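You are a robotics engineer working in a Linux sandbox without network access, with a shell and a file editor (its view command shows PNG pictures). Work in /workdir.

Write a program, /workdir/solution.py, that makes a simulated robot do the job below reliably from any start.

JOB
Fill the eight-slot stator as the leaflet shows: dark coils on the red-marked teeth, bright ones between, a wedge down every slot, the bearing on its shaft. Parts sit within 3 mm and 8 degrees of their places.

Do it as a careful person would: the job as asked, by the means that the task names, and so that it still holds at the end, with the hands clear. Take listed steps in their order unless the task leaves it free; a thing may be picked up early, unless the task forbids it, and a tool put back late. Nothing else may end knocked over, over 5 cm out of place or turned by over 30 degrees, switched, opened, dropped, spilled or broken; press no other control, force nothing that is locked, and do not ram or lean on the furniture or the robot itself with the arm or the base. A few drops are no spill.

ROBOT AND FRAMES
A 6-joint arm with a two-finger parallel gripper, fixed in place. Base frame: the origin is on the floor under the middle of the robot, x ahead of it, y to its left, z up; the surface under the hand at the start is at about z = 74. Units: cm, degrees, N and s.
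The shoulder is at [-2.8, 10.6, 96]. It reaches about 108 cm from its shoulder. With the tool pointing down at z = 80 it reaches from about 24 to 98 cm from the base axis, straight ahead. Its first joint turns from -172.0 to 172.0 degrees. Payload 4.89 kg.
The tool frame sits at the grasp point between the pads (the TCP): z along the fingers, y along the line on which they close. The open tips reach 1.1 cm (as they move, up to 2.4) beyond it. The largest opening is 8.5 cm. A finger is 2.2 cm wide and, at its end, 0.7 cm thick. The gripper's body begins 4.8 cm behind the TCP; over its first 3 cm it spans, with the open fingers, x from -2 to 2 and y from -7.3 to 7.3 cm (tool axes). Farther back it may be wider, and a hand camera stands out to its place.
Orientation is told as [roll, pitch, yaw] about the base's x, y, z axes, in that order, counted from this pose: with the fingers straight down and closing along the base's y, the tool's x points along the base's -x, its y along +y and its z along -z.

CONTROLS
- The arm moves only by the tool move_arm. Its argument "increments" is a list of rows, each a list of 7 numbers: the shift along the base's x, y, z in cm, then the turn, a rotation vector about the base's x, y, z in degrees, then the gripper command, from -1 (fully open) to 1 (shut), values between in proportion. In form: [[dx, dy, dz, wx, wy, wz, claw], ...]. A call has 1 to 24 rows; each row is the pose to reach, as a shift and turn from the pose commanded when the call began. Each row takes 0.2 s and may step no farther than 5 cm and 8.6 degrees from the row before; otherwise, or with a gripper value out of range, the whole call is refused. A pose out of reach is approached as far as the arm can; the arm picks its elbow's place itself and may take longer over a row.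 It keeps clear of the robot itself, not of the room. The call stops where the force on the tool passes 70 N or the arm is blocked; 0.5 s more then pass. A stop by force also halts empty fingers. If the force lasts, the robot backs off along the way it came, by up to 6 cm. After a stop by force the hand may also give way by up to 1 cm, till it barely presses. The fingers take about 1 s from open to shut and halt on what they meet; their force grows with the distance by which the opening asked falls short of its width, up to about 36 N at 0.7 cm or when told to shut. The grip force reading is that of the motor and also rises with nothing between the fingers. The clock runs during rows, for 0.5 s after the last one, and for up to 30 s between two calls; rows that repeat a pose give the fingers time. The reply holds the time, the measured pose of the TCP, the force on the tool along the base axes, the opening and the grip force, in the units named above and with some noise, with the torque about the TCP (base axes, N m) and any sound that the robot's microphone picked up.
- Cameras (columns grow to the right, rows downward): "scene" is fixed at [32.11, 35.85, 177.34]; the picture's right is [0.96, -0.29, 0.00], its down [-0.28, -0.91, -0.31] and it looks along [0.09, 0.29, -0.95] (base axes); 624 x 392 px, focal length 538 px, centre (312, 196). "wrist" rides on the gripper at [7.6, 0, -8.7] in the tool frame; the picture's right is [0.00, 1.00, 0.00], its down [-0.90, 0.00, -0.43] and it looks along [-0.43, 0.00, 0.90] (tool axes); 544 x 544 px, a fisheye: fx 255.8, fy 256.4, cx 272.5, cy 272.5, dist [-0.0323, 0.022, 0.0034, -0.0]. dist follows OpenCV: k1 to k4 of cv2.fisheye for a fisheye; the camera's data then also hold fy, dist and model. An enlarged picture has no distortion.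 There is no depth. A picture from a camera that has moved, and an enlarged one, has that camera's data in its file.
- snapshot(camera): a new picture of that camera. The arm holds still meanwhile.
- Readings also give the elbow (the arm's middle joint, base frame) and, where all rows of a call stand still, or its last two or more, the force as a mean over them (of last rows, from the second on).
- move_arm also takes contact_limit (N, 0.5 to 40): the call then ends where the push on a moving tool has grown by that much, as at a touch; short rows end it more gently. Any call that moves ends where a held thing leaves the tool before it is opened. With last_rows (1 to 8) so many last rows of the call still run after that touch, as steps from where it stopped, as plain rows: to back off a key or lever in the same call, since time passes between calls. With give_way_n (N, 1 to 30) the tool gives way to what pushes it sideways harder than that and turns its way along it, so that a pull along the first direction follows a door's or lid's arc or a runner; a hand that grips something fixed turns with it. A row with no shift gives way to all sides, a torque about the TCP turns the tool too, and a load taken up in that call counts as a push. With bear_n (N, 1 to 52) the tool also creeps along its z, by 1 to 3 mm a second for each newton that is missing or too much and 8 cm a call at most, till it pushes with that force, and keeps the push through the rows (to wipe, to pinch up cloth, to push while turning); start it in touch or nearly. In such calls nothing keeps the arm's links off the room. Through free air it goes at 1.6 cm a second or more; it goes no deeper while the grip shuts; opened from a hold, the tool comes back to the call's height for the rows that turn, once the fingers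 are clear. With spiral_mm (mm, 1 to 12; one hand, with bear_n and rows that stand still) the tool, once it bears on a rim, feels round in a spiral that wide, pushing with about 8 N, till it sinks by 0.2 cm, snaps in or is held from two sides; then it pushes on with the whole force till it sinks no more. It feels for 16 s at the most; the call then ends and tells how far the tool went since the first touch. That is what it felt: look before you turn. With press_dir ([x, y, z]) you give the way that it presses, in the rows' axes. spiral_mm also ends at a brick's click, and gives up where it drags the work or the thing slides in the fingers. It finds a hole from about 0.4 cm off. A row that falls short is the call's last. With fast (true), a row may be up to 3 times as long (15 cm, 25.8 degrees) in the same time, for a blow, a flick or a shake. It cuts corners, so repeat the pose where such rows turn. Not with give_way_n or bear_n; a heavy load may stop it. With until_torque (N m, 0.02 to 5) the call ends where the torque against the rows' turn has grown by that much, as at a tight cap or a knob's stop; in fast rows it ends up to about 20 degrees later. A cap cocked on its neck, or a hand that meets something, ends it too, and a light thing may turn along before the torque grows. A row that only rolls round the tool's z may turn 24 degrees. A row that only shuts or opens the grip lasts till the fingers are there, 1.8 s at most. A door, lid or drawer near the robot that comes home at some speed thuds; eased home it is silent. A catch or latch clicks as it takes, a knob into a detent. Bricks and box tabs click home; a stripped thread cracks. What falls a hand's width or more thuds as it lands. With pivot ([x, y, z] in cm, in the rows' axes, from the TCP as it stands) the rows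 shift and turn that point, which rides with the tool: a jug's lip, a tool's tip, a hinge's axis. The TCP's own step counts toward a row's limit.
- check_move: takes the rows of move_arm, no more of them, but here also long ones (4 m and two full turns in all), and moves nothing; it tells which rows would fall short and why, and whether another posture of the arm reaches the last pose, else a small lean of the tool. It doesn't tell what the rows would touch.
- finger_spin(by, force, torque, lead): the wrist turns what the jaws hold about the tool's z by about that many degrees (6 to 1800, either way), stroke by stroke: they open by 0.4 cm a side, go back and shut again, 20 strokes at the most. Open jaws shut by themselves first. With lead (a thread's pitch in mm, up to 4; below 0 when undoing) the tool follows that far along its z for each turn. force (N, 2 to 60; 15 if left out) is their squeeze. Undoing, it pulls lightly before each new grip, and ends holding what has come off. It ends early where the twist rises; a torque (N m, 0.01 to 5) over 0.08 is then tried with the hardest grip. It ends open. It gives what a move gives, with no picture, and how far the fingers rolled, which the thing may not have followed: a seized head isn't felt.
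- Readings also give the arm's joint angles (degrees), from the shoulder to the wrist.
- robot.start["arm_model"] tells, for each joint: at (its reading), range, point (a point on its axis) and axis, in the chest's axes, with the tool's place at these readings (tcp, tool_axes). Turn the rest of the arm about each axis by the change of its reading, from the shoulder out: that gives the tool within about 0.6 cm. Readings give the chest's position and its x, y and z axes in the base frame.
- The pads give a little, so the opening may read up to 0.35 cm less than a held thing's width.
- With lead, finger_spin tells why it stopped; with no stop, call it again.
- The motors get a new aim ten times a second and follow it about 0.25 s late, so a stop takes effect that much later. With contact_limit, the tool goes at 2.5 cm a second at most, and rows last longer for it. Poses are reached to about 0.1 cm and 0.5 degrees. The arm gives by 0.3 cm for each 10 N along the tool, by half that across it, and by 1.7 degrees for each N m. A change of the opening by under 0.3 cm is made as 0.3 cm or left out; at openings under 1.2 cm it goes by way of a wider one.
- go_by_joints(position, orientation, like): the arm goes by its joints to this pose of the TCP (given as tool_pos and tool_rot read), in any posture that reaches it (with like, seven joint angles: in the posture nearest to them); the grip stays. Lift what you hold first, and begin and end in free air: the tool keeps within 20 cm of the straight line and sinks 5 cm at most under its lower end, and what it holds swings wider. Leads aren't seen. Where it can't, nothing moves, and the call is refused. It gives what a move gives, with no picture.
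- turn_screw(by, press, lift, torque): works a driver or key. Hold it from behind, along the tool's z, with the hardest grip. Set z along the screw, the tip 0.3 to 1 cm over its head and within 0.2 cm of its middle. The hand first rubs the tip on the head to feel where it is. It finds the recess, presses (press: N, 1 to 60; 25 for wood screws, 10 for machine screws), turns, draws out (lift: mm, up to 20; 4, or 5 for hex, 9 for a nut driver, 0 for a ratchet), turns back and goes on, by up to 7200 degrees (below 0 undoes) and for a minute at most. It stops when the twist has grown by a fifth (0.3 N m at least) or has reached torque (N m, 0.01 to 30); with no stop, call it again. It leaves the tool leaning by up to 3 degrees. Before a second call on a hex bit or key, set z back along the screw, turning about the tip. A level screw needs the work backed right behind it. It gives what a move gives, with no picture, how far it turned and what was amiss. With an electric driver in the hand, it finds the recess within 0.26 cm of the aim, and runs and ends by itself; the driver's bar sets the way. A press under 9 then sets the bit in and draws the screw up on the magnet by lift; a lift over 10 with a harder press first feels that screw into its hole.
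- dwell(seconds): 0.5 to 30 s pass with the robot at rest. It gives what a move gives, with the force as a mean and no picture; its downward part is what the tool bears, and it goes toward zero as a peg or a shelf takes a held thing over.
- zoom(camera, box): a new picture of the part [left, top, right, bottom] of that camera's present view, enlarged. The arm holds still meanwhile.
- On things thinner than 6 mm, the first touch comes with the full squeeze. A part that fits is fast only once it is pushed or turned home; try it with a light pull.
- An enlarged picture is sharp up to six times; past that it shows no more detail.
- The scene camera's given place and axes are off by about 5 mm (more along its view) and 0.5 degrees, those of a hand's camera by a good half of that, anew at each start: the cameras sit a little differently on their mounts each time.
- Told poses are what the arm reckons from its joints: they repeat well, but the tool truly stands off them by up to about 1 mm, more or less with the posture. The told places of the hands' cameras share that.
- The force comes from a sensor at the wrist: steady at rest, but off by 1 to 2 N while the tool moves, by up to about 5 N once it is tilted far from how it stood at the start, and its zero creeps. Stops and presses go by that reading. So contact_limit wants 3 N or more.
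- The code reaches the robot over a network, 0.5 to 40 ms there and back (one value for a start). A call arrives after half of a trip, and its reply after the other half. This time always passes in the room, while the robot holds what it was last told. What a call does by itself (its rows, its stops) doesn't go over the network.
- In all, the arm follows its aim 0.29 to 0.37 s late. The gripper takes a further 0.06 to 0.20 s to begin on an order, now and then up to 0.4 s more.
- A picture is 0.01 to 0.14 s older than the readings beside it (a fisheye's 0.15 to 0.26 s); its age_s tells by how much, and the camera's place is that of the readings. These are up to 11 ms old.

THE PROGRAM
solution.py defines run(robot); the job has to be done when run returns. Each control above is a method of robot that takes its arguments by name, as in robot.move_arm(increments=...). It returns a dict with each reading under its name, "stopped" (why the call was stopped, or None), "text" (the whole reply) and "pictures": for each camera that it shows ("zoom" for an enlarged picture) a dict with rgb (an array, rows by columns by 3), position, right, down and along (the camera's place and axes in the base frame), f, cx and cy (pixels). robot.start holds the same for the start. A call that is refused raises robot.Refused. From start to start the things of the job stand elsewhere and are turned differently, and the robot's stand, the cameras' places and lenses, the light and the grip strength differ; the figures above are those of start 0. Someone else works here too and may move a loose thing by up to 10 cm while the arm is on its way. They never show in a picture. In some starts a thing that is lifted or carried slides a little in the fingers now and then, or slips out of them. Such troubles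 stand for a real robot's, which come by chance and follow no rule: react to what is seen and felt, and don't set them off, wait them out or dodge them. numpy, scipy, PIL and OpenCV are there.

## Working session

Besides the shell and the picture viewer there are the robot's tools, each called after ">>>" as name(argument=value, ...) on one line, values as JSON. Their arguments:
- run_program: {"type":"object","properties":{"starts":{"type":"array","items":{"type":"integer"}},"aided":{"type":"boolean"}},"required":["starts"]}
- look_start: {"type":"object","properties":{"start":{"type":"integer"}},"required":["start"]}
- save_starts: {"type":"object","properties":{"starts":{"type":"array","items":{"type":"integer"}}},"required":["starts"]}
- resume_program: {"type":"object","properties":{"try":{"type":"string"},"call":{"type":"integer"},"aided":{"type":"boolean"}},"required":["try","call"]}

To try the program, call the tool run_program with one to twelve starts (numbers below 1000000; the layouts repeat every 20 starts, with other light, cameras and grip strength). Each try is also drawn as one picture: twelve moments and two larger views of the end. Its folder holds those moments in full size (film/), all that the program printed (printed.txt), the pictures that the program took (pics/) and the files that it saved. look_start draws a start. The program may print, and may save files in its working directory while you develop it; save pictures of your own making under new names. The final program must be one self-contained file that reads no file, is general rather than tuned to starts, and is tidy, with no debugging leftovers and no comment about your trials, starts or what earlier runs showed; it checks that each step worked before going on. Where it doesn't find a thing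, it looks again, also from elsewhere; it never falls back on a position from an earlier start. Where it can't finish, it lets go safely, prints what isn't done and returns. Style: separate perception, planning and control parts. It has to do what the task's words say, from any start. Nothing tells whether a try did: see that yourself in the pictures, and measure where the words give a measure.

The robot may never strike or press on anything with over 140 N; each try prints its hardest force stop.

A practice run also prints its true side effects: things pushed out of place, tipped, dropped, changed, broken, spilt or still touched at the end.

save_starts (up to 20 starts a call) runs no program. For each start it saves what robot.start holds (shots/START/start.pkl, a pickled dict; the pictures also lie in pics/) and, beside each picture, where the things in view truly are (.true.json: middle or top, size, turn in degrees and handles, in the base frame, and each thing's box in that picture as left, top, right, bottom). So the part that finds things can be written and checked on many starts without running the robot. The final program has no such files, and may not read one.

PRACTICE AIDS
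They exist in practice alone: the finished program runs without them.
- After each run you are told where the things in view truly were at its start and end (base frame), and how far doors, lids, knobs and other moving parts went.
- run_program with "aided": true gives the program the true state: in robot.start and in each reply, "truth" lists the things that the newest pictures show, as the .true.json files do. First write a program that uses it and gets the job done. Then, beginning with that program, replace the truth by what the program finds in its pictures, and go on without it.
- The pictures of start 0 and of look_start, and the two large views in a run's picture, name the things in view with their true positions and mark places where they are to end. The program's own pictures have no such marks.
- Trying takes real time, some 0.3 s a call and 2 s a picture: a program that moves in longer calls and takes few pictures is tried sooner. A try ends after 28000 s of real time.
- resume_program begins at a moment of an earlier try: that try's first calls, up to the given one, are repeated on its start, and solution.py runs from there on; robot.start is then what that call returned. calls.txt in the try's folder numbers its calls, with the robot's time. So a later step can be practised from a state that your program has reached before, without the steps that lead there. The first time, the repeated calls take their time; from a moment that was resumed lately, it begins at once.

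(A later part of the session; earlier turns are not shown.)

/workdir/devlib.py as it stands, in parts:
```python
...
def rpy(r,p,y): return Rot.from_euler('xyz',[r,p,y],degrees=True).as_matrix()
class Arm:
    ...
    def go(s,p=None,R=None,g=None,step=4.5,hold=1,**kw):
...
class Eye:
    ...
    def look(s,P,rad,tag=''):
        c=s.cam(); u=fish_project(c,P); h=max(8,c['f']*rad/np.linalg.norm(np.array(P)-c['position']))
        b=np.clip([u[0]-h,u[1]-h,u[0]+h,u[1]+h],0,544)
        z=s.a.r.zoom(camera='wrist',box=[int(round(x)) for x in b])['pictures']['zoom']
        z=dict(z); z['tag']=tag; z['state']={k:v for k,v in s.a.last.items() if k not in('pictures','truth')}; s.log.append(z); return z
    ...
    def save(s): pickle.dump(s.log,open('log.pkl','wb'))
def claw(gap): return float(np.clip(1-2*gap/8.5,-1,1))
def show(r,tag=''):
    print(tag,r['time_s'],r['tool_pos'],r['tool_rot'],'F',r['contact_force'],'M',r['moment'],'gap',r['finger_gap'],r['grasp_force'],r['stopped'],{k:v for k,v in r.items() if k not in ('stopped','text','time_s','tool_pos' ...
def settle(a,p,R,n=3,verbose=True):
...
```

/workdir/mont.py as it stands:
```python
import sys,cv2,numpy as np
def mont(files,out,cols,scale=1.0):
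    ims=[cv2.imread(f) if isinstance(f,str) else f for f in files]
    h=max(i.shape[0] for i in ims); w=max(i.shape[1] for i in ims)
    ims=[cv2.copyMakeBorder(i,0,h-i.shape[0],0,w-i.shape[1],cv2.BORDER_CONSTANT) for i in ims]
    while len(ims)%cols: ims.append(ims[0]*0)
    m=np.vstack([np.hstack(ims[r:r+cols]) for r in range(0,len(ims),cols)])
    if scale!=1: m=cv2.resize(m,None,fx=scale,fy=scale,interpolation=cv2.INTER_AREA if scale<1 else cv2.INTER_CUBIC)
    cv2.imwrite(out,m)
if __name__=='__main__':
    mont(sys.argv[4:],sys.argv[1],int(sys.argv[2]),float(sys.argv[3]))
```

View /workdir/pics/m.png

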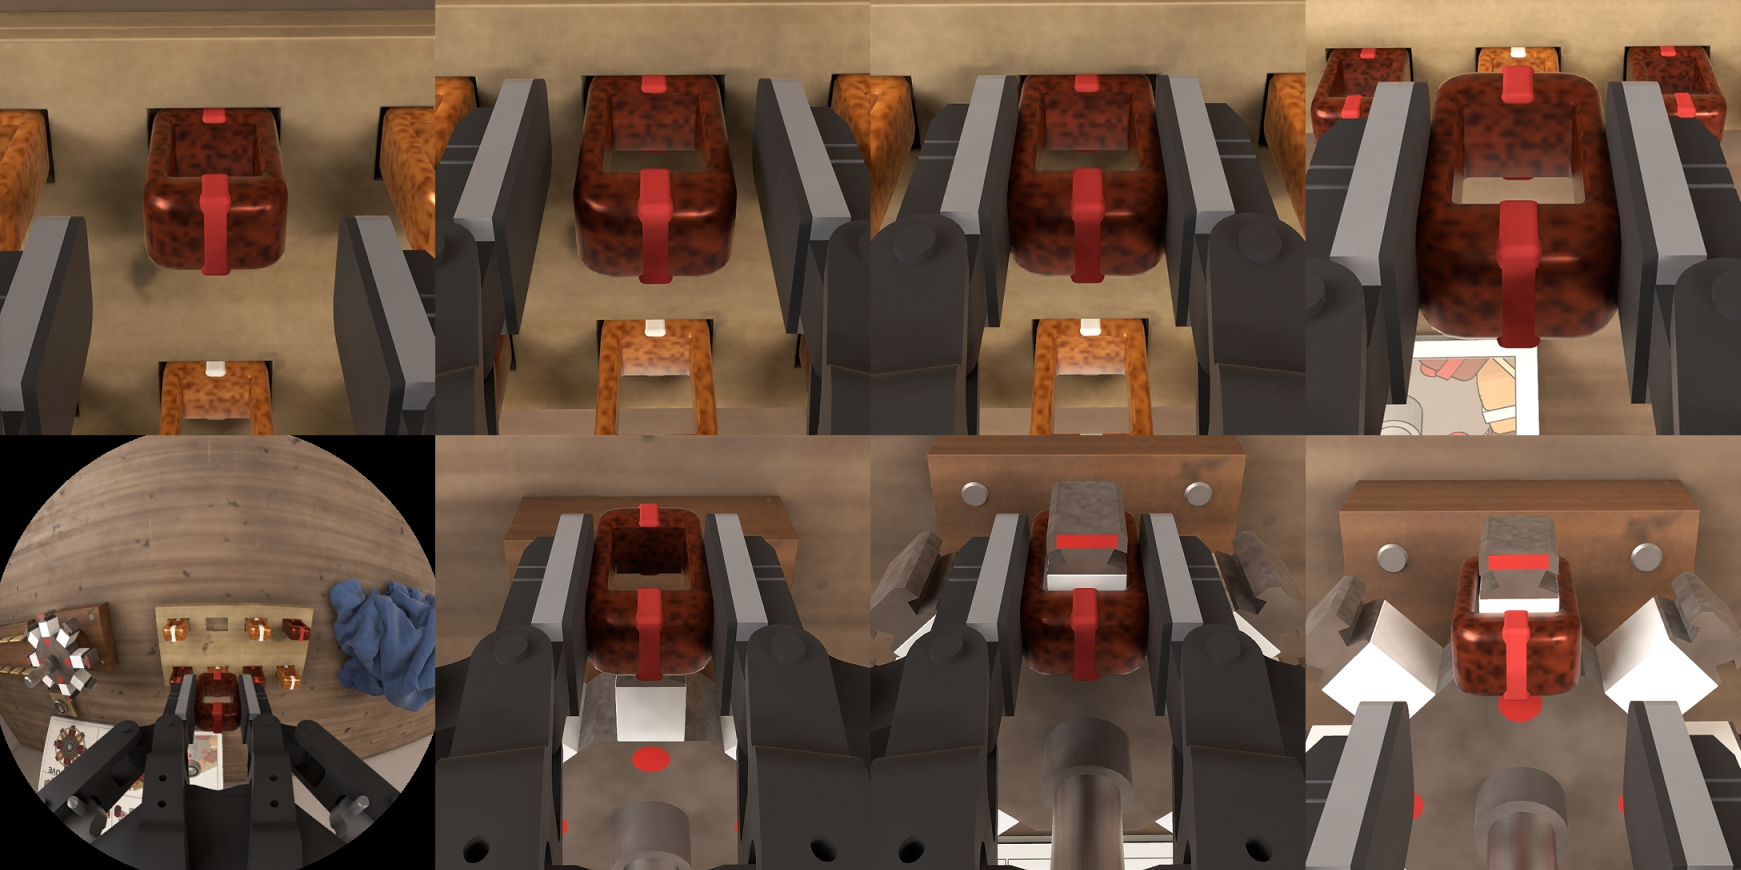

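```bash
cd /workdir; cat > main.py <<'E'
def run(robot):
    a=Arm(robot); e=Eye(a)
    S=np.array([43.142,67.12,83.21]); K=rpy(0,0,44.9); Z=np.array([0,0,1.])
    def rep(r,Y,tag): print(tag,'F',(Y.T@r['contact_force']).round(1),'pos',(Y.T@(r['tool_pos']-S)).round(2),'cmd',(Y.T@(a.p-S)).round(2),r['finger_gap'],r['grasp_force'],r['stopped'] or '',r.get('sound',''))
    def coil(v,yaw,off):
        C=S+K@[-1.5,v,0]; C[2]=79.5
        a.go([*a.p[:2],94]); a.go([*C[:2],94],K,g=claw(3.8)); a.go(C+K@[-off,0,-0.2],K); a.go(g=1,hold=3); a.go(a.p+1.5*Z,step=.5); a.go([*a.p[:2],94])
        Y=K@rpy(0,0,yaw); T=S+Y@[-6.28-.8-.3-off,0,-1.05+2.2-.2]
        a.go([*T[:2],94],Y); a.go(T)
        a.go(T+Y@[2.2,0,0],step=.3); rep(a.last,Y,'coil')
        for i in range(6):
            r=a.go(a.p+Y@[.2,0,0]); rep(r,Y,i)
            if np.linalg.norm(r['contact_force'])>8: break
        e.look(a.p+Y@[off+1,0,-1.5],4.5,'in')
        rep(a.go(g=claw(3.0),hold=3),Y,'open'); rep(a.go(a.p+Y@[-1,0,0],step=.3),Y,'back'); rep(a.go(a.p+6*Z),Y,'up')
    coil(21,0,.6); coil(31,90,.6); coil(16,45,1.0)
    e.look(S,7,'after')
    def wedge(v,yaw,turn,gap):
        W=S+K@[-1.5,v,0]; W[2]=78.3
        G=K@rpy(0,0,turn)
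        a.go([*a.p[:2],94]); a.go([*W[:2],94],G,g=claw(gap)); a.go(W+1.4*Z); e.look(W-Z,3.5,'wopen'); show(a.go(g=1,hold=3)); show(a.go(a.p+2*Z,step=.5)); a.go([*a.p[:2],94]); e.look(a.p-3*Z,3,'wheld')
        Y=K@rpy(0,0,yaw); T=S+Y@[-5.44,0,3.2+1.4+.3]
        a.go([*T[:2],94],Y@rpy(0,0,turn)); settle(a,T,a.R); e.look(a.p-3.5*Z,4,'wpre')
        for i in range(8):
            r=a.go(a.p-.2*Z); rep(r,Y,i)
            if np.linalg.norm(r['contact_force'])>20: break
        rep(a.go(g=claw(gap),hold=3),Y,'open'); rep(a.go(a.p+3*Z),Y,'up'); e.look(S+Y@[-5.4,0,0],4,'wafter')
    wedge(-16,22.5,90,1.5); wedge(-21,67.5,0,4.5)
    B=np.array([62.6,68.85,75.7])
    a.go([*a.p[:2],96]); a.go([*B[:2],96],K,g=claw(5.5)); a.go(B+1.7*Z); e.look(B,3.5,'b'); show(a.go(g=1,hold=3)); show(a.go(a.p+2*Z,step=.5)); a.go([*a.p[:2],96]); e.look(a.p-1.7*Z,3,'bheld')
    a.go([*S[:2],96]); settle(a,S+(5.2+.55+1.7+.3)*Z,K); e.look(a.p-2.5*Z,4,'bpre')
    for i in range(24):
        r=a.go(a.p-.2*Z); rep(r,K,i)
        if np.linalg.norm(r['contact_force'])>20: break
    rep(a.go(g=claw(5),hold=3),K,'open'); a.go(a.p+6*Z); e.look(S,7,'end')
    e.save()
E
cat devlib.py main.py > solution.py
```

```text
(no output)
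```

>>> run_program(starts=[2])

```text
start 2: the program ran to its end; ended at 189 s after 149 calls; force stops 0; side effects: none; picture: runs/008_start2/film.png
truly, at the start (base frame, cm): dark running coil middle [20.2, 88.0, 77.4], turned 45.0 degrees; broad bamboo wedge middle [53.4, 54.8, 76.8], turned 45.0 degrees; bright starting coil middle [25.1, 93.0, 77.4], turned 45.0 degrees; broad bamboo wedge middle [56.9, 51.3, 76.8], turned 45.0 degrees; dark running coil middle [28.6, 89.4, 77.4], turned 45.0 degrees; broad bamboo wedge middle [60.5, 47.7, 76.8], turned 45.0 degrees; bright starting coil middle [23.7, 84.5, 77.4], turned 45.0 degrees; broad bamboo wedge middle [64.0, 44.2, 76.8], turned 45.0 degrees; dark running coil middle [27.2, 81.0, 77.4], turned 45.0 degrees; broad bamboo wedge middle [58.3, 59.7, 76.8], turned 45.0 degrees; bright starting coil middle [32.2, 85.9, 77.4], turned 45.0 degrees; broad bamboo wedge middle [61.9, 56.2, 76.8], turned 45.0 degrees; dark running coil middle [35.7, 82.4, 77.4], turned 45.0 degrees; broad bamboo wedge middle [65.4, 52.7, 76.8], turned 45.0 degrees; bright starting coil middle [30.8, 77.4, 77.4], turned 45.0 degrees; broad bamboo wedge middle [68.9, 49.1, 76.8], turned 45.0 degrees
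truly, at the end (base frame, cm): dark running coil middle [46.1, 64.2, 82.1], turned 135.0 degrees; broad bamboo wedge middle [41.0, 62.2, 82.8], turned 67.0 degrees; bright starting coil middle [25.1, 93.0, 77.4], turned 45.0 degrees; broad bamboo wedge middle [45.3, 62.2, 82.8], turned 112.0 degrees; dark running coil middle [28.6, 89.4, 77.4], turned 45.0 degrees; broad bamboo wedge middle [60.5, 47.7, 76.8], turned 45.0 degrees; bright starting coil middle [23.7, 84.5, 77.4], turned 45.0 degrees; broad bamboo wedge middle [64.0, 44.2, 76.8], turned 45.0 degrees; dark running coil middle [40.1, 64.3, 82.1], turned 45.0 degrees; broad bamboo wedge middle [58.3, 59.7, 76.8], turned 45.0 degrees; bright starting coil middle [32.2, 85.9, 77.4], turned 45.0 degrees; broad bamboo wedge middle [61.9, 56.2, 76.8], turned 45.0 degrees; dark running coil middle [35.7, 82.4, 77.4], turned 45.0 degrees; broad bamboo wedge middle [65.4, 52.7, 76.8], turned 45.0 degrees; bright starting coil middle [43.2, 63.0, 82.1], turned 90.0 degrees; broad bamboo wedge middle [68.9, 49.1, 76.8], turned 45.0 degrees
[-0.1 -1.1  2.8] pos [-5.4  -0.04  3.37] cmd [-5.41 -0.05  3.3 ] 4.56 0.1  
up F [-0.4 -0.5 -0.1] pos [-5.41 -0.02  6.28] cmd [-5.41 -0.05  6.3 ] 4.52 0.0  
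 150.7 [62.63, 68.84, 77.51] [0.0, -0.1, 45.1] F [0.8, 0.2, 2.4] M [0.02, 0.0, 0.01] gap 3.47 26.0 None {'mean force': [0.15, -0.11, 2.11]}
 152.3 [62.62, 68.83, 79.37] [-0.1, -0.1, 45.1] F [0.2, -0.1, -0.7] M [0.03, 0.01, -0.01] gap 3.47 26.0 None {}
  settle [ 0.   -0.05 -0.02] [ 0.    0.14 -0.2 ]
  settle [-0.06  0.06  0.01] [0.   0.14 0.3 ]
  settle [0.07 0.01 0.02] [ 0.21 -0.35 -0.2 ]
0 F [-0.1 -0.2  0. ] pos [0.03 0.03 7.52] cmd [0.03 0.   7.56] 3.47 25.4  
1 F [-0.9 -0.1  2.4] pos [0.01 0.04 7.41] cmd [0.03 0.   7.36] 3.47 26.2  
2 F [-0.6  0.1  0.2] pos [-0.    0.04  7.18] cmd [0.03 0.   7.16] 3.47 25.6  
3 F [-0.4 -0.5  0.3] pos [-0.    0.04  6.98] cmd [0.03 0.   6.96] 3.47 25.5  
4 F [ 0.  -0.3  0.3] pos [0.01 0.04 6.76] cmd [0.03 0.   6.76] 3.47 25.7  
5 F [ 0.  -0.6  0.1] pos [0.01 0.05 6.52] cmd [0.03 0.   6.56] 3.47 25.8  
6 F [ 0.1 -0.2  0.1] pos [0.01 0.05 6.32] cmd [0.03 0.   6.36] 3.47 25.6  
7 F [-0.1 -0.3  0.4] pos [-0.02  0.07  6.14] cmd [0.03 0.   6.16] 3.47 26.0  
8 F [-0.4 -0.2 -0.2] pos [-0.01  0.04  5.94] cmd [0.03 0.   5.96] 3.47 25.3  
9 F [-0.6 -0.4  0.2] pos [-0.02  0.03  5.73] cmd [0.03 0.   5.76] 3.47 26.4  
10 F [-0.4 -0.6 -0.1] pos [-0.01  0.07  5.53] cmd [0.03 0.   5.56] 3.47 25.7  
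11 F [ 0.1 -0.4 -0.1] pos [-0.02  0.06  5.35] cmd [0.03 0.   5.36] 3.47 25.7  
12 F [-0.1 -0.7  0.2] pos [-0.02  0.05  5.13] cmd [0.03 0.   5.16] 3.47 25.8  
13 F [-0.3 -0.6  0.3] pos [-0.02  0.07  4.95] cmd [0.03 0.   4.96] 3.47 25.9  
14 F [-0.2 -0.8  0.2] pos [-0.01  0.07  4.74] cmd [0.03 0.   4.76] 3.47 25.5  
15 F [-0.6 -0.2  0.1] pos [-0.02  0.04  4.52] cmd [0.03 0.   4.56] 3.47 25.6  
16 F [ 0.4 -0.5 -0.5] pos [-0.02  0.04  4.4 ] cmd [0.03 0.   4.36] 3.47 25.3  
17 F [-0.1 -0.6 -0.1] pos [-0.01  0.05  4.16] cmd [0.03 0.   4.16] 3.47 25.8  
18 F [-0.2 -0.5 -0.1] pos [-0.02  0.07  3.96] cmd [0.03 0.   3.96] 3.47 26.0  
19 F [ 0.  -0.6  0.2] pos [-0.02  0.07  3.74] cmd [0.03 0.   3.76] 3.47 26.2  
20 F [-4.  -0.1  2.5] pos [-0.    0.04  3.64] cmd [0.03 0.   3.56] 3.47 26.2  
21 F [-1.7 -0.4  4.7] pos [-0.02  0.04  3.64] cmd [0.03 0.   3.36] 3.47 25.5  
22 F [-2.4 -0.9  8.2] pos [-0.02  0.04  3.64] cmd [0.03 0.   3.16] 3.47 25.7  
23 F [-3.7 -0.6 12. ] pos [-0.02  0.04  3.64] cmd [0.03 0.   2.96] 3.47 25.7  
open F [-0.1 -0.   0.9] pos [-0.02  0.04  3.64] cmd [0.03 0.   2.96] 5.0 0.2
```

```bash
cd /workdir; head -66 runs/008_start2/printed.txt | cut -c1-150; python3 mont.py pics/m.png 5 0.72 $(ls runs/008_start2/pics/*zoom.png | tail -15)
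```

```text
coil F [-0.4 -0.4 -0.2] pos [-5.72 -0.02  0.94] cmd [-5.78 -0.    0.95] 2.65 26.6  
0 F [-0.4 -0.2 -0.1] pos [-5.59  0.04  0.94] cmd [-5.58 -0.    0.95] 2.65 26.0  
1 F [-0.4 -0.1  0.1] pos [-5.4   0.01  0.92] cmd [-5.38  0.    0.95] 2.65 26.0  
2 F [-0.6 -0.1 -0.5] pos [-5.17  0.03  0.9 ] cmd [-5.18  0.    0.95] 2.65 26.2  
3 F [-0.3 -0.1 -0.7] pos [-4.99 -0.04  1.  ] cmd [-4.98  0.    0.95] 2.65 25.9  
4 F [-0.4  0.5 -0.5] pos [-4.76 -0.01  0.97] cmd [-4.78  0.    0.95] 2.65 26.1  
5 F [-4.6  0.9  0.4] pos [-4.71 -0.02  0.96] cmd [-4.58  0.    0.95] 2.65 25.8  
open F [-0.4 -0.2 -0.2] pos [-4.72 -0.03  0.95] cmd [-4.58  0.    0.95] 3.03 0.0  
back F [0.4 0.  0.5] pos [-5.55 -0.02  0.96] cmd [-5.58  0.    0.95] 3.03 0.2  
up F [-0.1 -0.  -0.2] pos [-5.59 -0.02  6.99] cmd [-5.58  0.    6.95] 3.03 0.0  
coil F [-0.6  0.1 -0.4] pos [-5.75  0.05  0.95] cmd [-5.78 -0.    0.95] 2.65 25.3  
0 F [-0.3  0.1 -0.2] pos [-5.56 -0.02  0.93] cmd [-5.58 -0.    0.95] 2.65 25.4  
1 F [-0.4  0.2 -0.3] pos [-5.31 -0.    0.92] cmd [-5.38 -0.    0.95] 2.65 25.5  
2 F [-0.6  0.1 -0.5] pos [-5.22 -0.03  0.92] cmd [-5.18  0.    0.95] 2.65 25.7  
3 F [-0.5  0.1 -0.2] pos [-4.98  0.03  0.89] cmd [-4.98  0.    0.95] 2.65 25.2  
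4 F [-0.6 -0.2 -0.2] pos [-4.81 -0.04  0.98] cmd [-4.78  0.    0.95] 2.65 26.0  
5 F [-5.4  0.3 -0.2] pos [-4.76  0.02  0.98] cmd [-4.58  0.    0.95] 2.65 25.6  
open F [-0.1 -0.1 -0.1] pos [-4.76  0.02  0.97] cmd [-4.58  0.    0.95] 3.03 0.0  
back F [ 0.3  0.  -0.3] pos [-5.57  0.01  0.99] cmd [-5.58  0.    0.95] 3.03 0.0  
up F [ 0.1 -0.2 -0.3] pos [-5.56  0.03  6.96] cmd [-5.58  0.    6.95] 3.03 0.0  
coil F [-0.5 -0.3 -0.2] pos [-6.16  0.02  0.93] cmd [-6.18  0.    0.95] 2.65 26.0  
0 F [-0.5 -0.   0.1] pos [-6.05  0.01  0.93] cmd [-5.98  0.    0.95] 2.65 25.8  
1 F [-0.6 -0.5  0. ] pos [-5.81  0.    0.92] cmd [-5.78  0.    0.95] 2.65 25.7  
2 F [-0.8 -0.3  0. ] pos [-5.57  0.01  0.9 ] cmd [-5.58  0.    0.95] 2.65 25.6  
3 F [-0.5 -0.3 -0.5] pos [-5.35 -0.01  0.96] cmd [-5.38  0.    0.95] 2.65 26.2  
4 F [-0.3 -0.2 -0.7] pos [-5.17 -0.01  0.94] cmd [-5.18  0.    0.95] 2.65 26.0  
5 F [-5.6  0.1  0.7] pos [-5.12  0.02  0.94] cmd [-4.98  0.    0.95] 2.65 26.3  
open F [-0.6 -0.3  0.1] pos [-5.13  0.03  0.93] cmd [-4.98  0.    0.95] 3.03 0.1  
back F [ 0.  -0.2 -0.1] pos [-5.99  0.    0.93] cmd [-5.98  0.    0.95] 3.03 0.1  
up F [-0.2 -0.1 -0.4] pos [-6.01 -0.02  6.91] cmd [-5.98  0.    6.95] 3.03 0.0  
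 91.7 [53.34, 54.75, 79.66] [0.0, 0.1, 134.9] F [0.7, 0.4, 0.5] M [0.08, -0.06, 0.02] gap 0.27 21.6 None {'mean force': [0.76, 0.53, 0.36]}
 93.3 [53.37, 54.76, 81.68] [0.0, 0.1, 134.8] F [0.1, -0.4, -0.5] M [0.05, -0.01, 0.01] gap 0.27 20.9 None {}
  settle [0.05 0.03 0.01] [-0.18  0.08  0.1 ]
  settle [-0.04 -0.   -0.01] [ 0.5 -0.1  0.1]
  settle [-0.04 -0.   -0.01] [-0.18  0.08  0.1 ]
0 F [-0.3 -0.1  0.5] pos [-5.49  0.03  4.71] cmd [-5.43  0.03  4.69] 0.27 21.0  
1 F [-0.3 -0.5  0.1] pos [-5.47  0.03  4.51] cmd [-5.43  0.03  4.49] 0.27 21.2  
2 F [ 0.8 -0.4  0.8] pos [-5.47  0.04  4.34] cmd [-5.43  0.03  4.29] 0.27 20.8  
3 F [ 1.  -0.5  0.8] pos [-5.41  0.06  4.08] cmd [-5.43  0.03  4.09] 0.27 21.3  
4 F [ 0.3 -0.5  1. ] pos [-5.41  0.05  3.88] cmd [-5.43  0.03  3.89] 0.27 20.5  
5 F [ 0.3 -0.6  0.3] pos [-5.4   0.04  3.67] cmd [-5.43  0.03  3.69] 0.27 21.0  
6 F [ 0.1 -0.4  0.7] pos [-5.41  0.05  3.49] cmd [-5.43  0.03  3.49] 0.27 21.0  
7 F [-1.1 -0.1  4.7] pos [-5.41  0.05  3.48] cmd [-5.43  0.03  3.29] 0.27 20.0  
open F [-0.4 -0.3  0.9] pos [-5.41  0.05  3.52] cmd [-5.43  0.03  3.29] 1.5 0.0  
up F [-0.1 -0.5 -0.4] pos [-5.44  0.05  6.28] cmd [-5.43  0.03  6.29] 1.5 0.0  
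 121.1 [56.94, 51.2, 80.01] [-0.2, -0.2, 45.1] F [-0.2, 1.2, 8.7] M [-0.1, -0.11, 0.01] gap 3.84 25.7 None {'mean force': [-0.41, 0.75, 8.39]}
 122.8 [56.86, 51.2, 81.65] [0.1, 0.1, 45.1] F [0.3, -0.3, -0.4] M [0.04, 0.0, 0.0] gap 3.84 26.1 None {}
  settle [ 0.05 -0.01  0.01] [-0.05 -0.13  0.3 ]
  settle [-0.05 -0.01  0.  ] [-0.05 -0.13 -0.2 ]
  settle [ 0.05  0.07 -0.01] [-0.05 -0.13 -0.2 ]
0 F [-0.3 -0.1  0.5] pos [-5.39 -0.04  4.68] cmd [-5.41 -0.05  4.7 ] 3.84 26.2  
1 F [-0.1 -0.1  0.7] pos [-5.4  -0.06  4.48] cmd [-5.41 -0.05  4.5 ] 3.84 25.8  
2 F [-0.5 -0.1  0.6] pos [-5.39 -0.04  4.28] cmd [-5.41 -0.05  4.3 ] 3.84 25.9  
3 F [-0.3 -0.4  0.5] pos [-5.41 -0.05  4.08] cmd [-5.41 -0.05  4.1 ] 3.84 25.1  
4 F [-0.4 -0.5  0.8] pos [-5.38 -0.03  3.86] cmd [-5.41 -0.05  3.9 ] 3.84 25.8  
5 F [-0.6 -0.3  0.4] pos [-5.39 -0.01  3.68] cmd [-5.41 -0.05  3.7 ] 3.84 25.6  
6 F [-0.4 -0.2  0.9] pos [-5.4  -0.01  3.48] cmd [-5.41 -0.05  3.5 ] 3.84 25.9  
7 F [-0.2  0.4  3.9] pos [-5.41 -0.02  3.43] cmd [-5.41 -0.05  3.3 ] 3.84 26.3  
open F [-0.1 -1.1  2.8] pos [-5.4  -0.04  3.37] cmd [-5.41 -0.05  3.3 ] 4.56 0.1  
up F [-0.4 -0.5 -0.1] pos [-5.41 -0.02  6.28] cmd [-5.41 -0.05  6.3 ] 4.52 0.0  
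 150.7 [62.63, 68.84, 77.51] [0.0, -0.1, 45.1] F [0.8, 0.2, 2.4] M [0.02, 0.0, 0.01] gap 3.47 26.0 None {'mean force': [0.15, -0.11, 2.11]}
 152.3 [62.62, 68.83, 79.37] [-0.1, -0.1, 45.1] F [0.2, -0.1, -0.7] M [0.03, 0.01, -0.01] gap 3.47 26.0 None {}
  settle [ 0.   -0.05 -0.02] [ 0.    0.14 -0.2 ]
  settle [-0.06  0.06  0.01] [0.   0.14 0.3 ]
  settle [0.07 0.01 0.02] [ 0.21 -0.35 -0.2 ]
0 F [-0.1 -0.2  0. ] pos [0.03 0.03 7.52] cmd [0.03 0.   7.56] 3.47 25.4  
```

View /workdir/pics/m.png

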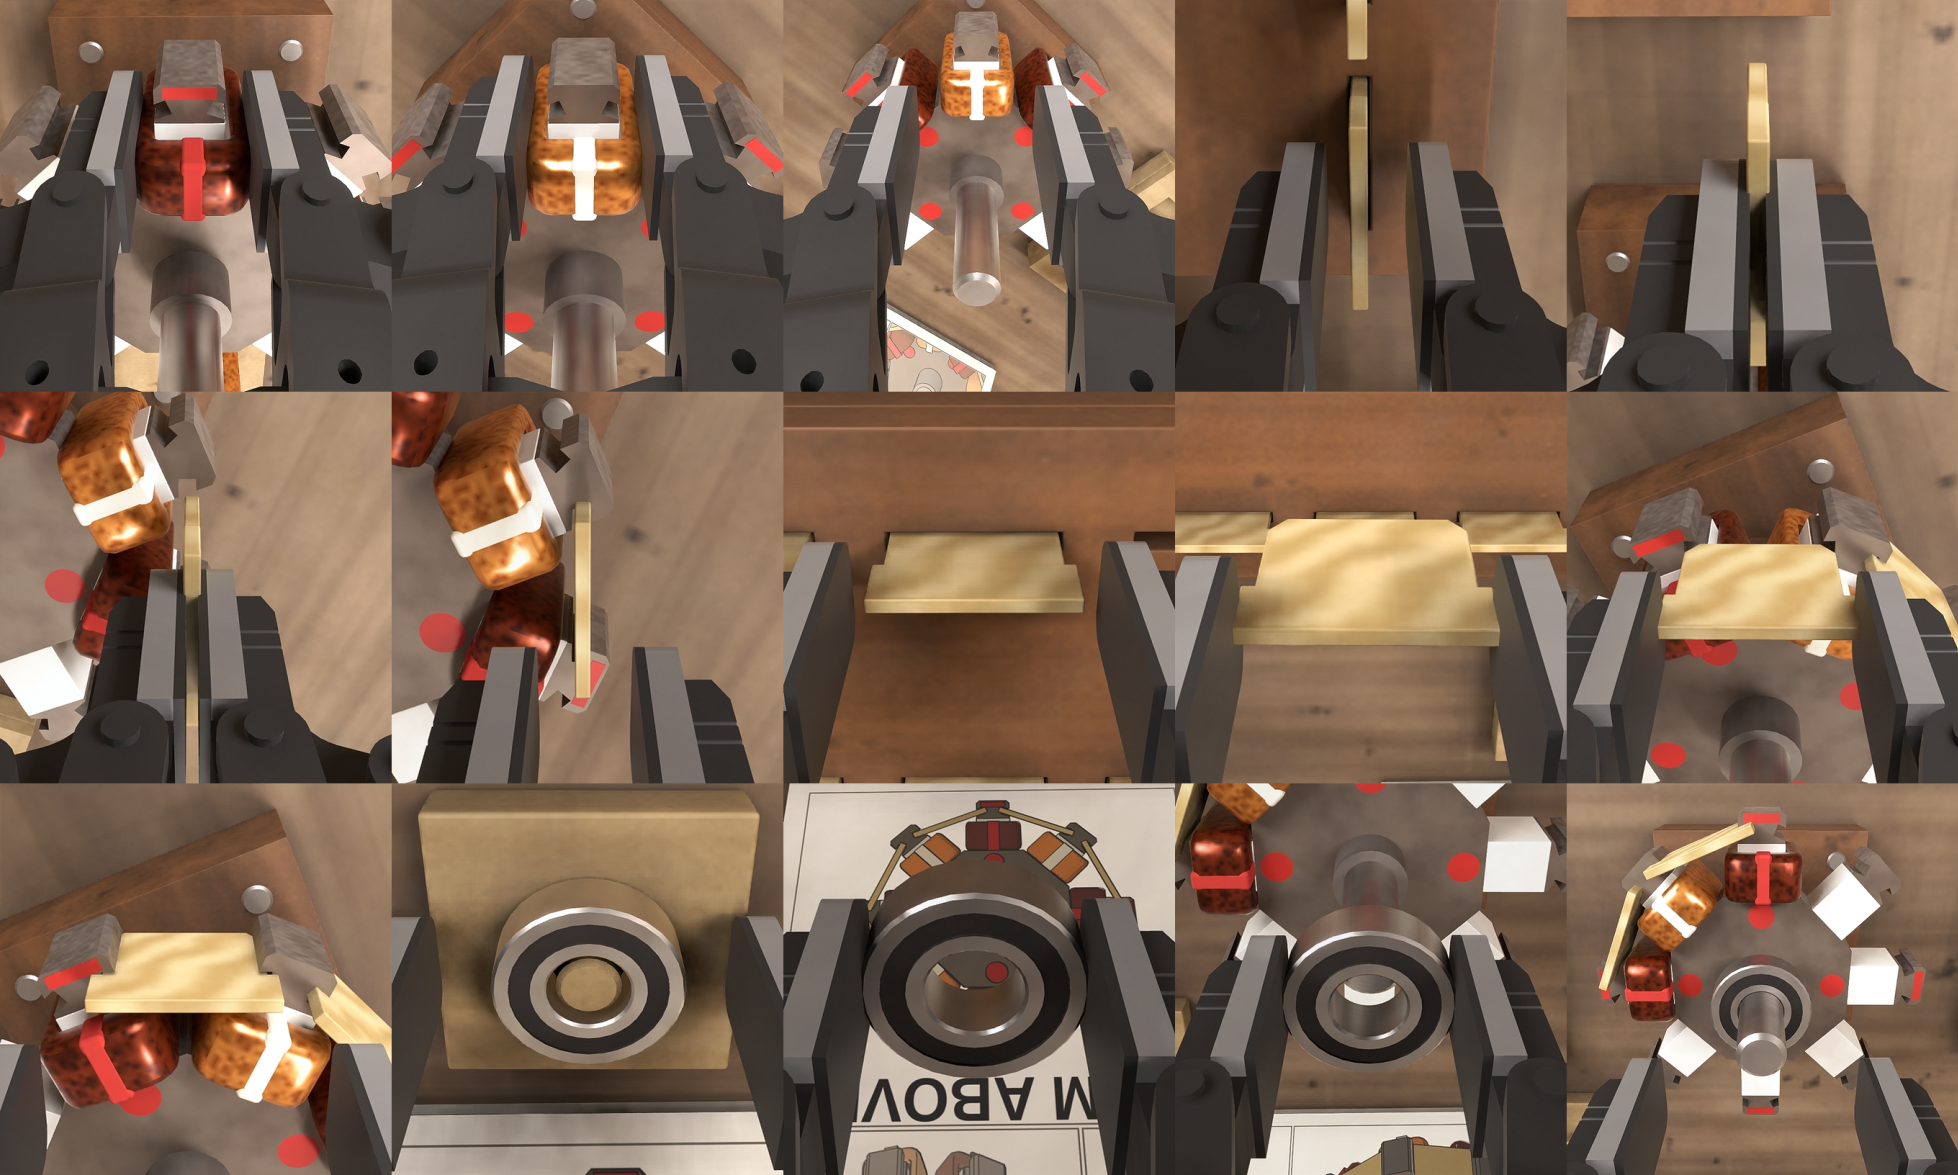

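```bash
cd /workdir; cat > main.py <<'E'
def run(robot):
    a=Arm(robot); e=Eye(a); Z=np.array([0,0,1.])
    T=robot.start['truth']
    c=np.mean([t['centre'] for t in T if 'coil' in t['name']],0); w=np.mean([t['centre'] for t in T if 'wedge' in t['name']],0)
    yaw=[t['yaw'] for t in T if 'coil' in t['name']][0]; K=rpy(0,0,yaw)
    S=c+K@[-2,-23.5,0]; S[2]=83.3
    B=S+K@[13,-10.5,0]; B[2]=75.7
    a.go([*a.p[:2],108]); a.go([*(B+K@[-4,0,0])[:2],108],K); a.go(B+K@[-4,0,20],K)
    z=e.look(B,10,'b')
    r=robot.zoom(camera='wrist',box=[230,230,314,314])
    print('OUT',[(t['name'][-7:],(K.T@(t['centre']-S)).round(1).tolist(),t['tilt'],t['size']) for t in r['truth'] if 'bear' in t['name']], S.round(1),yaw)
    out=[]
    for u,v,zz in ((5.5,31,79.3),(5.5,31,94),(-1.5,31,79.3),(5.5,-31,80),(5.5,-31,94),(15,-12.5,96)):
        P=S+K@[u,v,0]; P[2]=zz
        r=robot.check_move(increments=[[*map(float,P-a.p),0,0,0,-1]]); out.append(r['text'][:200])
    print('CHK',out)
E
cat devlib.py main.py > solution.py
```

```text
(no output)
```

>>> run_program(starts=[3,6,7,9,11,13], aided=true)

```text
start 3: the program ran to its end; ended at 6 s after 11 calls; force stops 0; side effects: none; picture: runs/009_start3/film.png
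truly, at the start (base frame, cm): dark running coil middle [9.5, 77.4, 77.4], turned 45.0 degrees; broad bamboo wedge middle [42.8, 44.2, 76.8], turned 45.0 degrees; bright starting coil middle [14.5, 82.4, 77.4], turned 45.0 degrees; broad bamboo wedge middle [46.3, 40.7, 76.8], turned 45.0 degrees; dark running coil middle [18.0, 78.8, 77.4], turned 45.0 degrees; broad bamboo wedge middle [49.9, 37.1, 76.8], turned 45.0 degrees; bright starting coil middle [13.1, 73.9, 77.4], turned 45.0 degrees; broad bamboo wedge middle [53.4, 33.6, 76.8], turned 45.0 degrees; dark running coil middle [16.6, 70.4, 77.4], turned 45.0 degrees; broad bamboo wedge middle [47.7, 49.1, 76.8], turned 45.0 degrees; bright starting coil middle [21.6, 75.3, 77.4], turned 45.0 degrees; broad bamboo wedge middle [51.3, 45.6, 76.8], turned 45.0 degrees; dark running coil middle [25.1, 71.8, 77.4], turned 45.0 degrees; broad bamboo wedge middle [54.8, 42.1, 76.8], turned 45.0 degrees; bright starting coil middle [20.2, 66.8, 77.4], turned 45.0 degrees; broad bamboo wedge middle [58.3, 38.5, 76.8], turned 45.0 degrees
truly, at the end (base frame, cm): dark running coil middle [9.5, 77.4, 77.4], turned 45.0 degrees; broad bamboo wedge middle [42.8, 44.2, 76.8], turned 45.0 degrees; bright starting coil middle [14.5, 82.4, 77.4], turned 45.0 degrees; broad bamboo wedge middle [46.3, 40.7, 76.8], turned 45.0 degrees; dark running coil middle [18.0, 78.8, 77.4], turned 45.0 degrees; broad bamboo wedge middle [49.9, 37.1, 76.8], turned 45.0 degrees; bright starting coil middle [13.1, 73.9, 77.4], turned 45.0 degrees; broad bamboo wedge middle [53.4, 33.6, 76.8], turned 45.0 degrees; dark running coil middle [16.6, 70.4, 77.4], turned 45.0 degrees; broad bamboo wedge middle [47.7, 49.1, 76.8], turned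 45.0 degrees; bright starting coil middle [21.6, 75.3, 77.4], turned 45.0 degrees; broad bamboo wedge middle [51.3, 45.6, 76.8], turned 45.0 degrees; dark running coil middle [25.1, 71.8, 77.4], turned 45.0 degrees; broad bamboo wedge middle [54.8, 42.1, 76.8], turned 45.0 degrees; bright starting coil middle [20.2, 66.8, 77.4], turned 45.0 degrees; broad bamboo wedge middle [58.3, 38.5, 76.8], turned 45.0 degrees
OUT [] [32.5 56.6 83.3] 45.0
CHK ['every row is in reach', 'every row is in reach', 'every row is in reach', 'every row is in reach', 'every row is in reach', 'every row is in reach']

start 6: the program ran to its end; ended at 6 s after 11 calls; force stops 0; side effects: none; picture: runs/009_start6/film.png
truly, at the start (base frame, cm): dark running coil middle [56.5, 48.0, 77.4], turned 0.0 degrees; broad bamboo wedge middle [56.5, 1.0, 76.8], turned 0.0 degrees; bright starting coil middle [63.5, 48.0, 77.4], turned 0.0 degrees; broad bamboo wedge middle [56.5, -4.0, 76.8], turned 0.0 degrees; dark running coil middle [63.5, 43.0, 77.4], turned 0.0 degrees; broad bamboo wedge middle [56.5, -9.0, 76.8], turned 0.0 degrees; bright starting coil middle [56.5, 43.0, 77.4], turned 0.0 degrees; broad bamboo wedge middle [56.5, -14.0, 76.8], turned 0.0 degrees; dark running coil middle [56.5, 38.0, 77.4], turned 0.0 degrees; broad bamboo wedge middle [63.5, 1.0, 76.8], turned 0.0 degrees; bright starting coil middle [63.5, 38.0, 77.4], turned 0.0 degrees; broad bamboo wedge middle [63.5, -4.0, 76.8], turned 0.0 degrees; dark running coil middle [63.5, 33.0, 77.4], turned 0.0 degrees; broad bamboo wedge middle [63.5, -9.0, 76.8], turned 0.0 degrees; bright starting coil middle [56.5, 33.0, 77.4], turned 0.0 degrees; broad bamboo wedge middle [63.5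, -14.0, 76.8], turned 0.0 degrees
truly, at the end (base frame, cm): dark running coil middle [56.5, 48.0, 77.4], turned 0.0 degrees; broad bamboo wedge middle [56.5, 1.0, 76.8], turned 0.0 degrees; bright starting coil middle [63.5, 48.0, 77.4], turned 0.0 degrees; broad bamboo wedge middle [56.5, -4.0, 76.8], turned 0.0 degrees; dark running coil middle [63.5, 43.0, 77.4], turned 0.0 degrees; broad bamboo wedge middle [56.5, -9.0, 76.8], turned 0.0 degrees; bright starting coil middle [56.5, 43.0, 77.4], turned 0.0 degrees; broad bamboo wedge middle [56.5, -14.0, 76.8], turned 0.0 degrees; dark running coil middle [56.5, 38.0, 77.4], turned 0.0 degrees; broad bamboo wedge middle [63.5, 1.0, 76.8], turned 0.0 degrees; bright starting coil middle [63.5, 38.0, 77.4], turned 0.0 degrees; broad bamboo wedge middle [63.5, -4.0, 76.8], turned 0.0 degrees; dark running coil middle [63.5, 33.0, 77.4], turned 0.0 degrees; broad bamboo wedge middle [63.5, -9.0, 76.8], turned 0.0 degrees; bright starting coil middle [56.5, 33.0, 77.4], turned 0.0 degrees; broad bamboo wedge middle [63.5, -14.0, 76.8], turned 0.0 degrees
OUT [] [58.  17.  83.3] 0.0
CHK ['every row is in reach', 'every row is in reach', 'every row is in reach', 'every row is in reach', 'every row is in reach', 'every row is in reach']

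start 7: the program ran to its end; ended at 5 s after 11 calls; force stops 0; side effects: none; picture: runs/009_start7/film.png
truly, at the start (base frame, cm): dark running coil middle [16.6, 84.5, 77.4], turned 45.0 degrees; broad bamboo wedge middle [49.9, 51.3, 76.8], turned 45.0 degrees; bright starting coil middle [21.6, 89.4, 77.4], turned 45.0 degrees; broad bamboo wedge middle [53.4, 47.7, 76.8], turned 45.0 degrees; dark running coil middle [25.1, 85.9, 77.4], turned 45.0 degrees; broad bamboo wedge middle [56.9, 44.2, 76.8], turned 45.0 degrees; bright starting coil middle [20.2, 81.0, 77.4], turned 45.0 degrees; broad bamboo wedge middle [60.5, 40.7, 76.8], turned 45.0 degrees; dark running coil middle [23.7, 77.4, 77.4], turned 45.0 degrees; broad bamboo wedge middle [54.8, 56.2, 76.8], turned 45.0 degrees; bright starting coil middle [28.6, 82.4, 77.4], turned 45.0 degrees; broad bamboo wedge middle [58.3, 52.7, 76.8], turned 45.0 degrees; dark running coil middle [32.2, 78.8, 77.4], turned 45.0 degrees; broad bamboo wedge middle [61.9, 49.1, 76.8], turned 45.0 degrees; bright starting coil middle [27.2, 73.9, 77.4], turned 45.0 degrees; broad bamboo wedge middle [65.4, 45.6, 76.8], turned 45.0 degrees
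truly, at the end (base frame, cm): dark running coil middle [16.6, 84.5, 77.4], turned 45.0 degrees; broad bamboo wedge middle [49.9, 51.3, 76.8], turned 45.0 degrees; bright starting coil middle [21.6, 89.4, 77.4], turned 45.0 degrees; broad bamboo wedge middle [53.4, 47.7, 76.8], turned 45.0 degrees; dark running coil middle [25.1, 85.9, 77.4], turned 45.0 degrees; broad bamboo wedge middle [56.9, 44.2, 76.8], turned 45.0 degrees; bright starting coil middle [20.2, 81.0, 77.4], turned 45.0 degrees; broad bamboo wedge middle [60.5, 40.7, 76.8], turned 45.0 degrees; dark running coil middle [23.7, 77.4, 77.4], turned 45.0 degrees; broad bamboo wedge middle [54.8, 56.2, 76.8], turned 45.0 degrees; bright starting coil middle [28.6, 82.4, 77.4], turned 45.0 degrees; broad bamboo wedge middle [58.3, 52.7, 76.8], turned 45.0 degrees; dark running coil middle [32.2, 78.8, 77.4], turned 45.0 degrees; broad bamboo wedge middle [61.9, 49.1, 76.8], turned 45.0 degrees; bright starting coil middle [27.2, 73.9, 77.4], turned 45.0 degrees; broad bamboo wedge middle [65.4, 45.6, 76.8], turned 45.0 degrees
OUT [] [39.6 63.6 83.3] 45.0
CHK ['every row is in reach', 'would fall short: row 1 (row 1: joint 3 at its end (1 is at the shoulder); short by 2.0 cm and 0.0 degrees; no clear posture reaches the last pose from here; it does with the tool turned by [21.0, 21.', 'every row is in reach', 'every row is in reach', 'every row is in reach', 'every row is in reach']

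start 9: the program ran to its end; ended at 6 s after 11 calls; force stops 0; side effects: none; picture: runs/009_start9/film.png
truly, at the start (base frame, cm): dark running coil middle [56.5, 48.0, 77.4], turned 0.0 degrees; broad bamboo wedge middle [56.5, 1.0, 76.8], turned 0.0 degrees; bright starting coil middle [63.5, 48.0, 77.4], turned 0.0 degrees; broad bamboo wedge middle [56.5, -4.0, 76.8], turned 0.0 degrees; dark running coil middle [63.5, 43.0, 77.4], turned 0.0 degrees; broad bamboo wedge middle [56.5, -9.0, 76.8], turned 0.0 degrees; bright starting coil middle [56.5, 43.0, 77.4], turned 0.0 degrees; broad bamboo wedge middle [56.5, -14.0, 76.8], turned 0.0 degrees; dark running coil middle [56.5, 38.0, 77.4], turned 0.0 degrees; broad bamboo wedge middle [63.5, 1.0, 76.8], turned 0.0 degrees; bright starting coil middle [63.5, 38.0, 77.4], turned 0.0 degrees; broad bamboo wedge middle [63.5, -4.0, 76.8], turned 0.0 degrees; dark running coil middle [63.5, 33.0, 77.4], turned 0.0 degrees; broad bamboo wedge middle [63.5, -9.0, 76.8], turned 0.0 degrees; bright starting coil middle [56.5, 33.0, 77.4], turned 0.0 degrees; broad bamboo wedge middle [63.5, -14.0, 76.8], turned 0.0 degrees
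truly, at the end (base frame, cm): dark running coil middle [56.5, 48.0, 77.4], turned 0.0 degrees; broad bamboo wedge middle [56.5, 1.0, 76.8], turned 0.0 degrees; bright starting coil middle [63.5, 48.0, 77.4], turned 0.0 degrees; broad bamboo wedge middle [56.5, -4.0, 76.8], turned 0.0 degrees; dark running coil middle [63.5, 43.0, 77.4], turned 0.0 degrees; broad bamboo wedge middle [56.5, -9.0, 76.8], turned 0.0 degrees; bright starting coil middle [56.5, 43.0, 77.4], turned 0.0 degrees; broad bamboo wedge middle [56.5, -14.0, 76.8], turned 0.0 degrees; dark running coil middle [56.5, 38.0, 77.4], turned 0.0 degrees; broad bamboo wedge middle [63.5, 1.0, 76.8], turned 0.0 degrees; bright starting coil middle [63.5, 38.0, 77.4], turned 0.0 degrees; broad bamboo wedge middle [63.5, -4.0, 76.8], turned 0.0 degrees; dark running coil middle [63.5, 33.0, 77.4], turned 0.0 degrees; broad bamboo wedge middle [63.5, -9.0, 76.8], turned 0.0 degrees; bright starting coil middle [56.5, 33.0, 77.4], turned 0.0 degrees; broad bamboo wedge middle [63.5, -14.0, 76.8], turned 0.0 degrees
OUT [] [58.  17.  83.3] 0.0
CHK ['every row is in reach', 'every row is in reach', 'every row is in reach', 'every row is in reach', 'every row is in reach', 'every row is in reach']

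start 11: the program ran to its end; ended at 4 s after 11 calls; force stops 0; side effects: none; picture: runs/009_start11/film.png
truly, at the start (base frame, cm): dark running coil middle [56.5, 53.0, 77.4], turned 0.0 degrees; broad bamboo wedge middle [56.5, 6.0, 76.8], turned 0.0 degrees; bright starting coil middle [63.5, 53.0, 77.4], turned 0.0 degrees; broad bamboo wedge middle [56.5, 1.0, 76.8], turned 0.0 degrees; dark running coil middle [63.5, 48.0, 77.4], turned 0.0 degrees; broad bamboo wedge middle [56.5, -4.0, 76.8], turned 0.0 degrees; bright starting coil middle [56.5, 48.0, 77.4], turned 0.0 degrees; broad bamboo wedge middle [56.5, -9.0, 76.8], turned 0.0 degrees; dark running coil middle [56.5, 43.0, 77.4], turned 0.0 degrees; broad bamboo wedge middle [63.5, 6.0, 76.8], turned 0.0 degrees; bright starting coil middle [63.5, 43.0, 77.4], turned 0.0 degrees; broad bamboo wedge middle [63.5, 1.0, 76.8], turned 0.0 degrees; dark running coil middle [63.5, 38.0, 77.4], turned 0.0 degrees; broad bamboo wedge middle [63.5, -4.0, 76.8], turned 0.0 degrees; bright starting coil middle [56.5, 38.0, 77.4], turned 0.0 degrees; broad bamboo wedge middle [63.5, -9.0, 76.8], turned 0.0 degrees
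truly, at the end (base frame, cm): dark running coil middle [56.5, 53.0, 77.4], turned 0.0 degrees; broad bamboo wedge middle [56.5, 6.0, 76.8], turned 0.0 degrees; bright starting coil middle [63.5, 53.0, 77.4], turned 0.0 degrees; broad bamboo wedge middle [56.5, 1.0, 76.8], turned 0.0 degrees; dark running coil middle [63.5, 48.0, 77.4], turned 0.0 degrees; broad bamboo wedge middle [56.5, -4.0, 76.8], turned 0.0 degrees; bright starting coil middle [56.5, 48.0, 77.4], turned 0.0 degrees; broad bamboo wedge middle [56.5, -9.0, 76.8], turned 0.0 degrees; dark running coil middle [56.5, 43.0, 77.4], turned 0.0 degrees; broad bamboo wedge middle [63.5, 6.0, 76.8], turned 0.0 degrees; bright starting coil middle [63.5, 43.0, 77.4], turned 0.0 degrees; broad bamboo wedge middle [63.5, 1.0, 76.8], turned 0.0 degrees; dark running coil middle [63.5, 38.0, 77.4], turned 0.0 degrees; broad bamboo wedge middle [63.5, -4.0, 76.8], turned 0.0 degrees; bright starting coil middle [56.5, 38.0, 77.4], turned 0.0 degrees; broad bamboo wedge middle [63.5, -9.0, 76.8], turned 0.0 degrees
OUT [] [58.  22.  83.3] 0.0
CHK ['every row is in reach', 'every row is in reach', 'every row is in reach', 'every row is in reach', 'every row is in reach', 'every row is in reach']

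start 13: the program ran to its end; ended at 7 s after 11 calls; force stops 0; side effects: none; picture: runs/009_start13/film.png
truly, at the start (base frame, cm): dark running coil middle [16.6, 91.6, 77.4], turned 45.0 degrees; broad bamboo wedge middle [49.9, 58.3, 76.8], turned 45.0 degrees; bright starting coil middle [21.6, 96.5, 77.4], turned 45.0 degrees; broad bamboo wedge middle [53.4, 54.8, 76.8], turned 45.0 degrees; dark running coil middle [25.1, 93.0, 77.4], turned 45.0 degrees; broad bamboo wedge middle [56.9, 51.3, 76.8], turned 45.0 degrees; bright starting coil middle [20.2, 88.0, 77.4], turned 45.0 degrees; broad bamboo wedge middle [60.5, 47.7, 76.8], turned 45.0 degrees; dark running coil middle [23.7, 84.5, 77.4], turned 45.0 degrees; broad bamboo wedge middle [54.8, 63.3, 76.8], turned 45.0 degrees; bright starting coil middle [28.6, 89.4, 77.4], turned 45.0 degrees; broad bamboo wedge middle [58.3, 59.7, 76.8], turned 45.0 degrees; dark running coil middle [32.2, 85.9, 77.4], turned 45.0 degrees; broad bamboo wedge middle [61.9, 56.2, 76.8], turned 45.0 degrees; bright starting coil middle [27.2, 81.0, 77.4], turned 45.0 degrees; broad bamboo wedge middle [65.4, 52.7, 76.8], turned 45.0 degrees
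truly, at the end (base frame, cm): dark running coil middle [16.6, 91.6, 77.4], turned 45.0 degrees; broad bamboo wedge middle [49.9, 58.3, 76.8], turned 45.0 degrees; bright starting coil middle [21.6, 96.5, 77.4], turned 45.0 degrees; broad bamboo wedge middle [53.4, 54.8, 76.8], turned 45.0 degrees; dark running coil middle [25.1, 93.0, 77.4], turned 45.0 degrees; broad bamboo wedge middle [56.9, 51.3, 76.8], turned 45.0 degrees; bright starting coil middle [20.2, 88.0, 77.4], turned 45.0 degrees; broad bamboo wedge middle [60.5, 47.7, 76.8], turned 45.0 degrees; dark running coil middle [23.7, 84.5, 77.4], turned 45.0 degrees; broad bamboo wedge middle [54.8, 63.3, 76.8], turned 45.0 degrees; bright starting coil middle [28.6, 89.4, 77.4], turned 45.0 degrees; broad bamboo wedge middle [58.3, 59.7, 76.8], turned 45.0 degrees; dark running coil middle [32.2, 85.9, 77.4], turned 45.0 degrees; broad bamboo wedge middle [61.9, 56.2, 76.8], turned 45.0 degrees; bright starting coil middle [27.2, 81.0, 77.4], turned 45.0 degrees; broad bamboo wedge middle [65.4, 52.7, 76.8], turned 45.0 degrees
OUT [] [39.6 70.7 83.3] 45.0
CHK ['would fall short: row 1 (row 1: joint 3 at its end (1 is at the shoulder); short by 13.6 cm and 0.0 degrees; no clear posture reaches the last pose from here)', 'would fall short: row 1 (row 1: joint 3 at its end (1 is at the shoulder); short by 18.6 cm and 0.0 degrees; no clear posture reaches the last pose from here)', 'every row is in reach', 'every row is in reach', 'every row is in reach', 'would fall short: row 1 (row 1: joint 3 at its end (1 is at the shoulder); short by 0.8 cm and 0.0 degrees; no clear posture reaches the last pose from here; it does with the tool turned by [11.0, -11']
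```

```bash
cd /workdir; python3 mont.py pics/m.png 6 0.55 $(for s in 3 6 7 9 11 13; do ls runs/009_start$s/pics/*zoom.png | head -1; done); python3 - <<'E'
import pickle,numpy as np
print(pickle.load(open('/workdir/shots/13/start.pkl','rb'))['arm_model'])
E
```

```text
{'at': [0.63, -8.42, 0.0, 99.08, 90.68, 89.93, 0.61], 'range': [[-170.0, 170.0], [-95.0, 112.0], [0.0, 0.0], [2.0, 164.0], [-66.0, 273.0], [-170.0, 170.0], [-175.0, 175.0]], 'point': [[6.0, 0.0, 0.0], [5.85, 13.8, 0.0], [5.85, 13.8, 0.0], [-0.23, 0.63, 42.04], [38.97, 1.06, 41.59], [38.83, 13.76, 41.59], [48.83, 13.89, 31.59]], 'axis': [[0.0, 0.0, 1.0], [-0.0111, 0.9999, 0.0], [0.0, 0.0, 0.0], [-0.0111, 0.9999, 0.0], [0.0111, -0.9999, 0.0], [-0.9999, -0.0111, -0.0003], [0.0002, 0.0012, -1.0]], 'slides': [False, False, False, False, False, False, False], 'tcp': [48.83, 13.9, 17.39], 'tool_axes': [[-1.0, -0.0004, -0.0002], [-0.0004, 1.0, 0.0012], [0.0002, 0.0012, -1.0]]}
```

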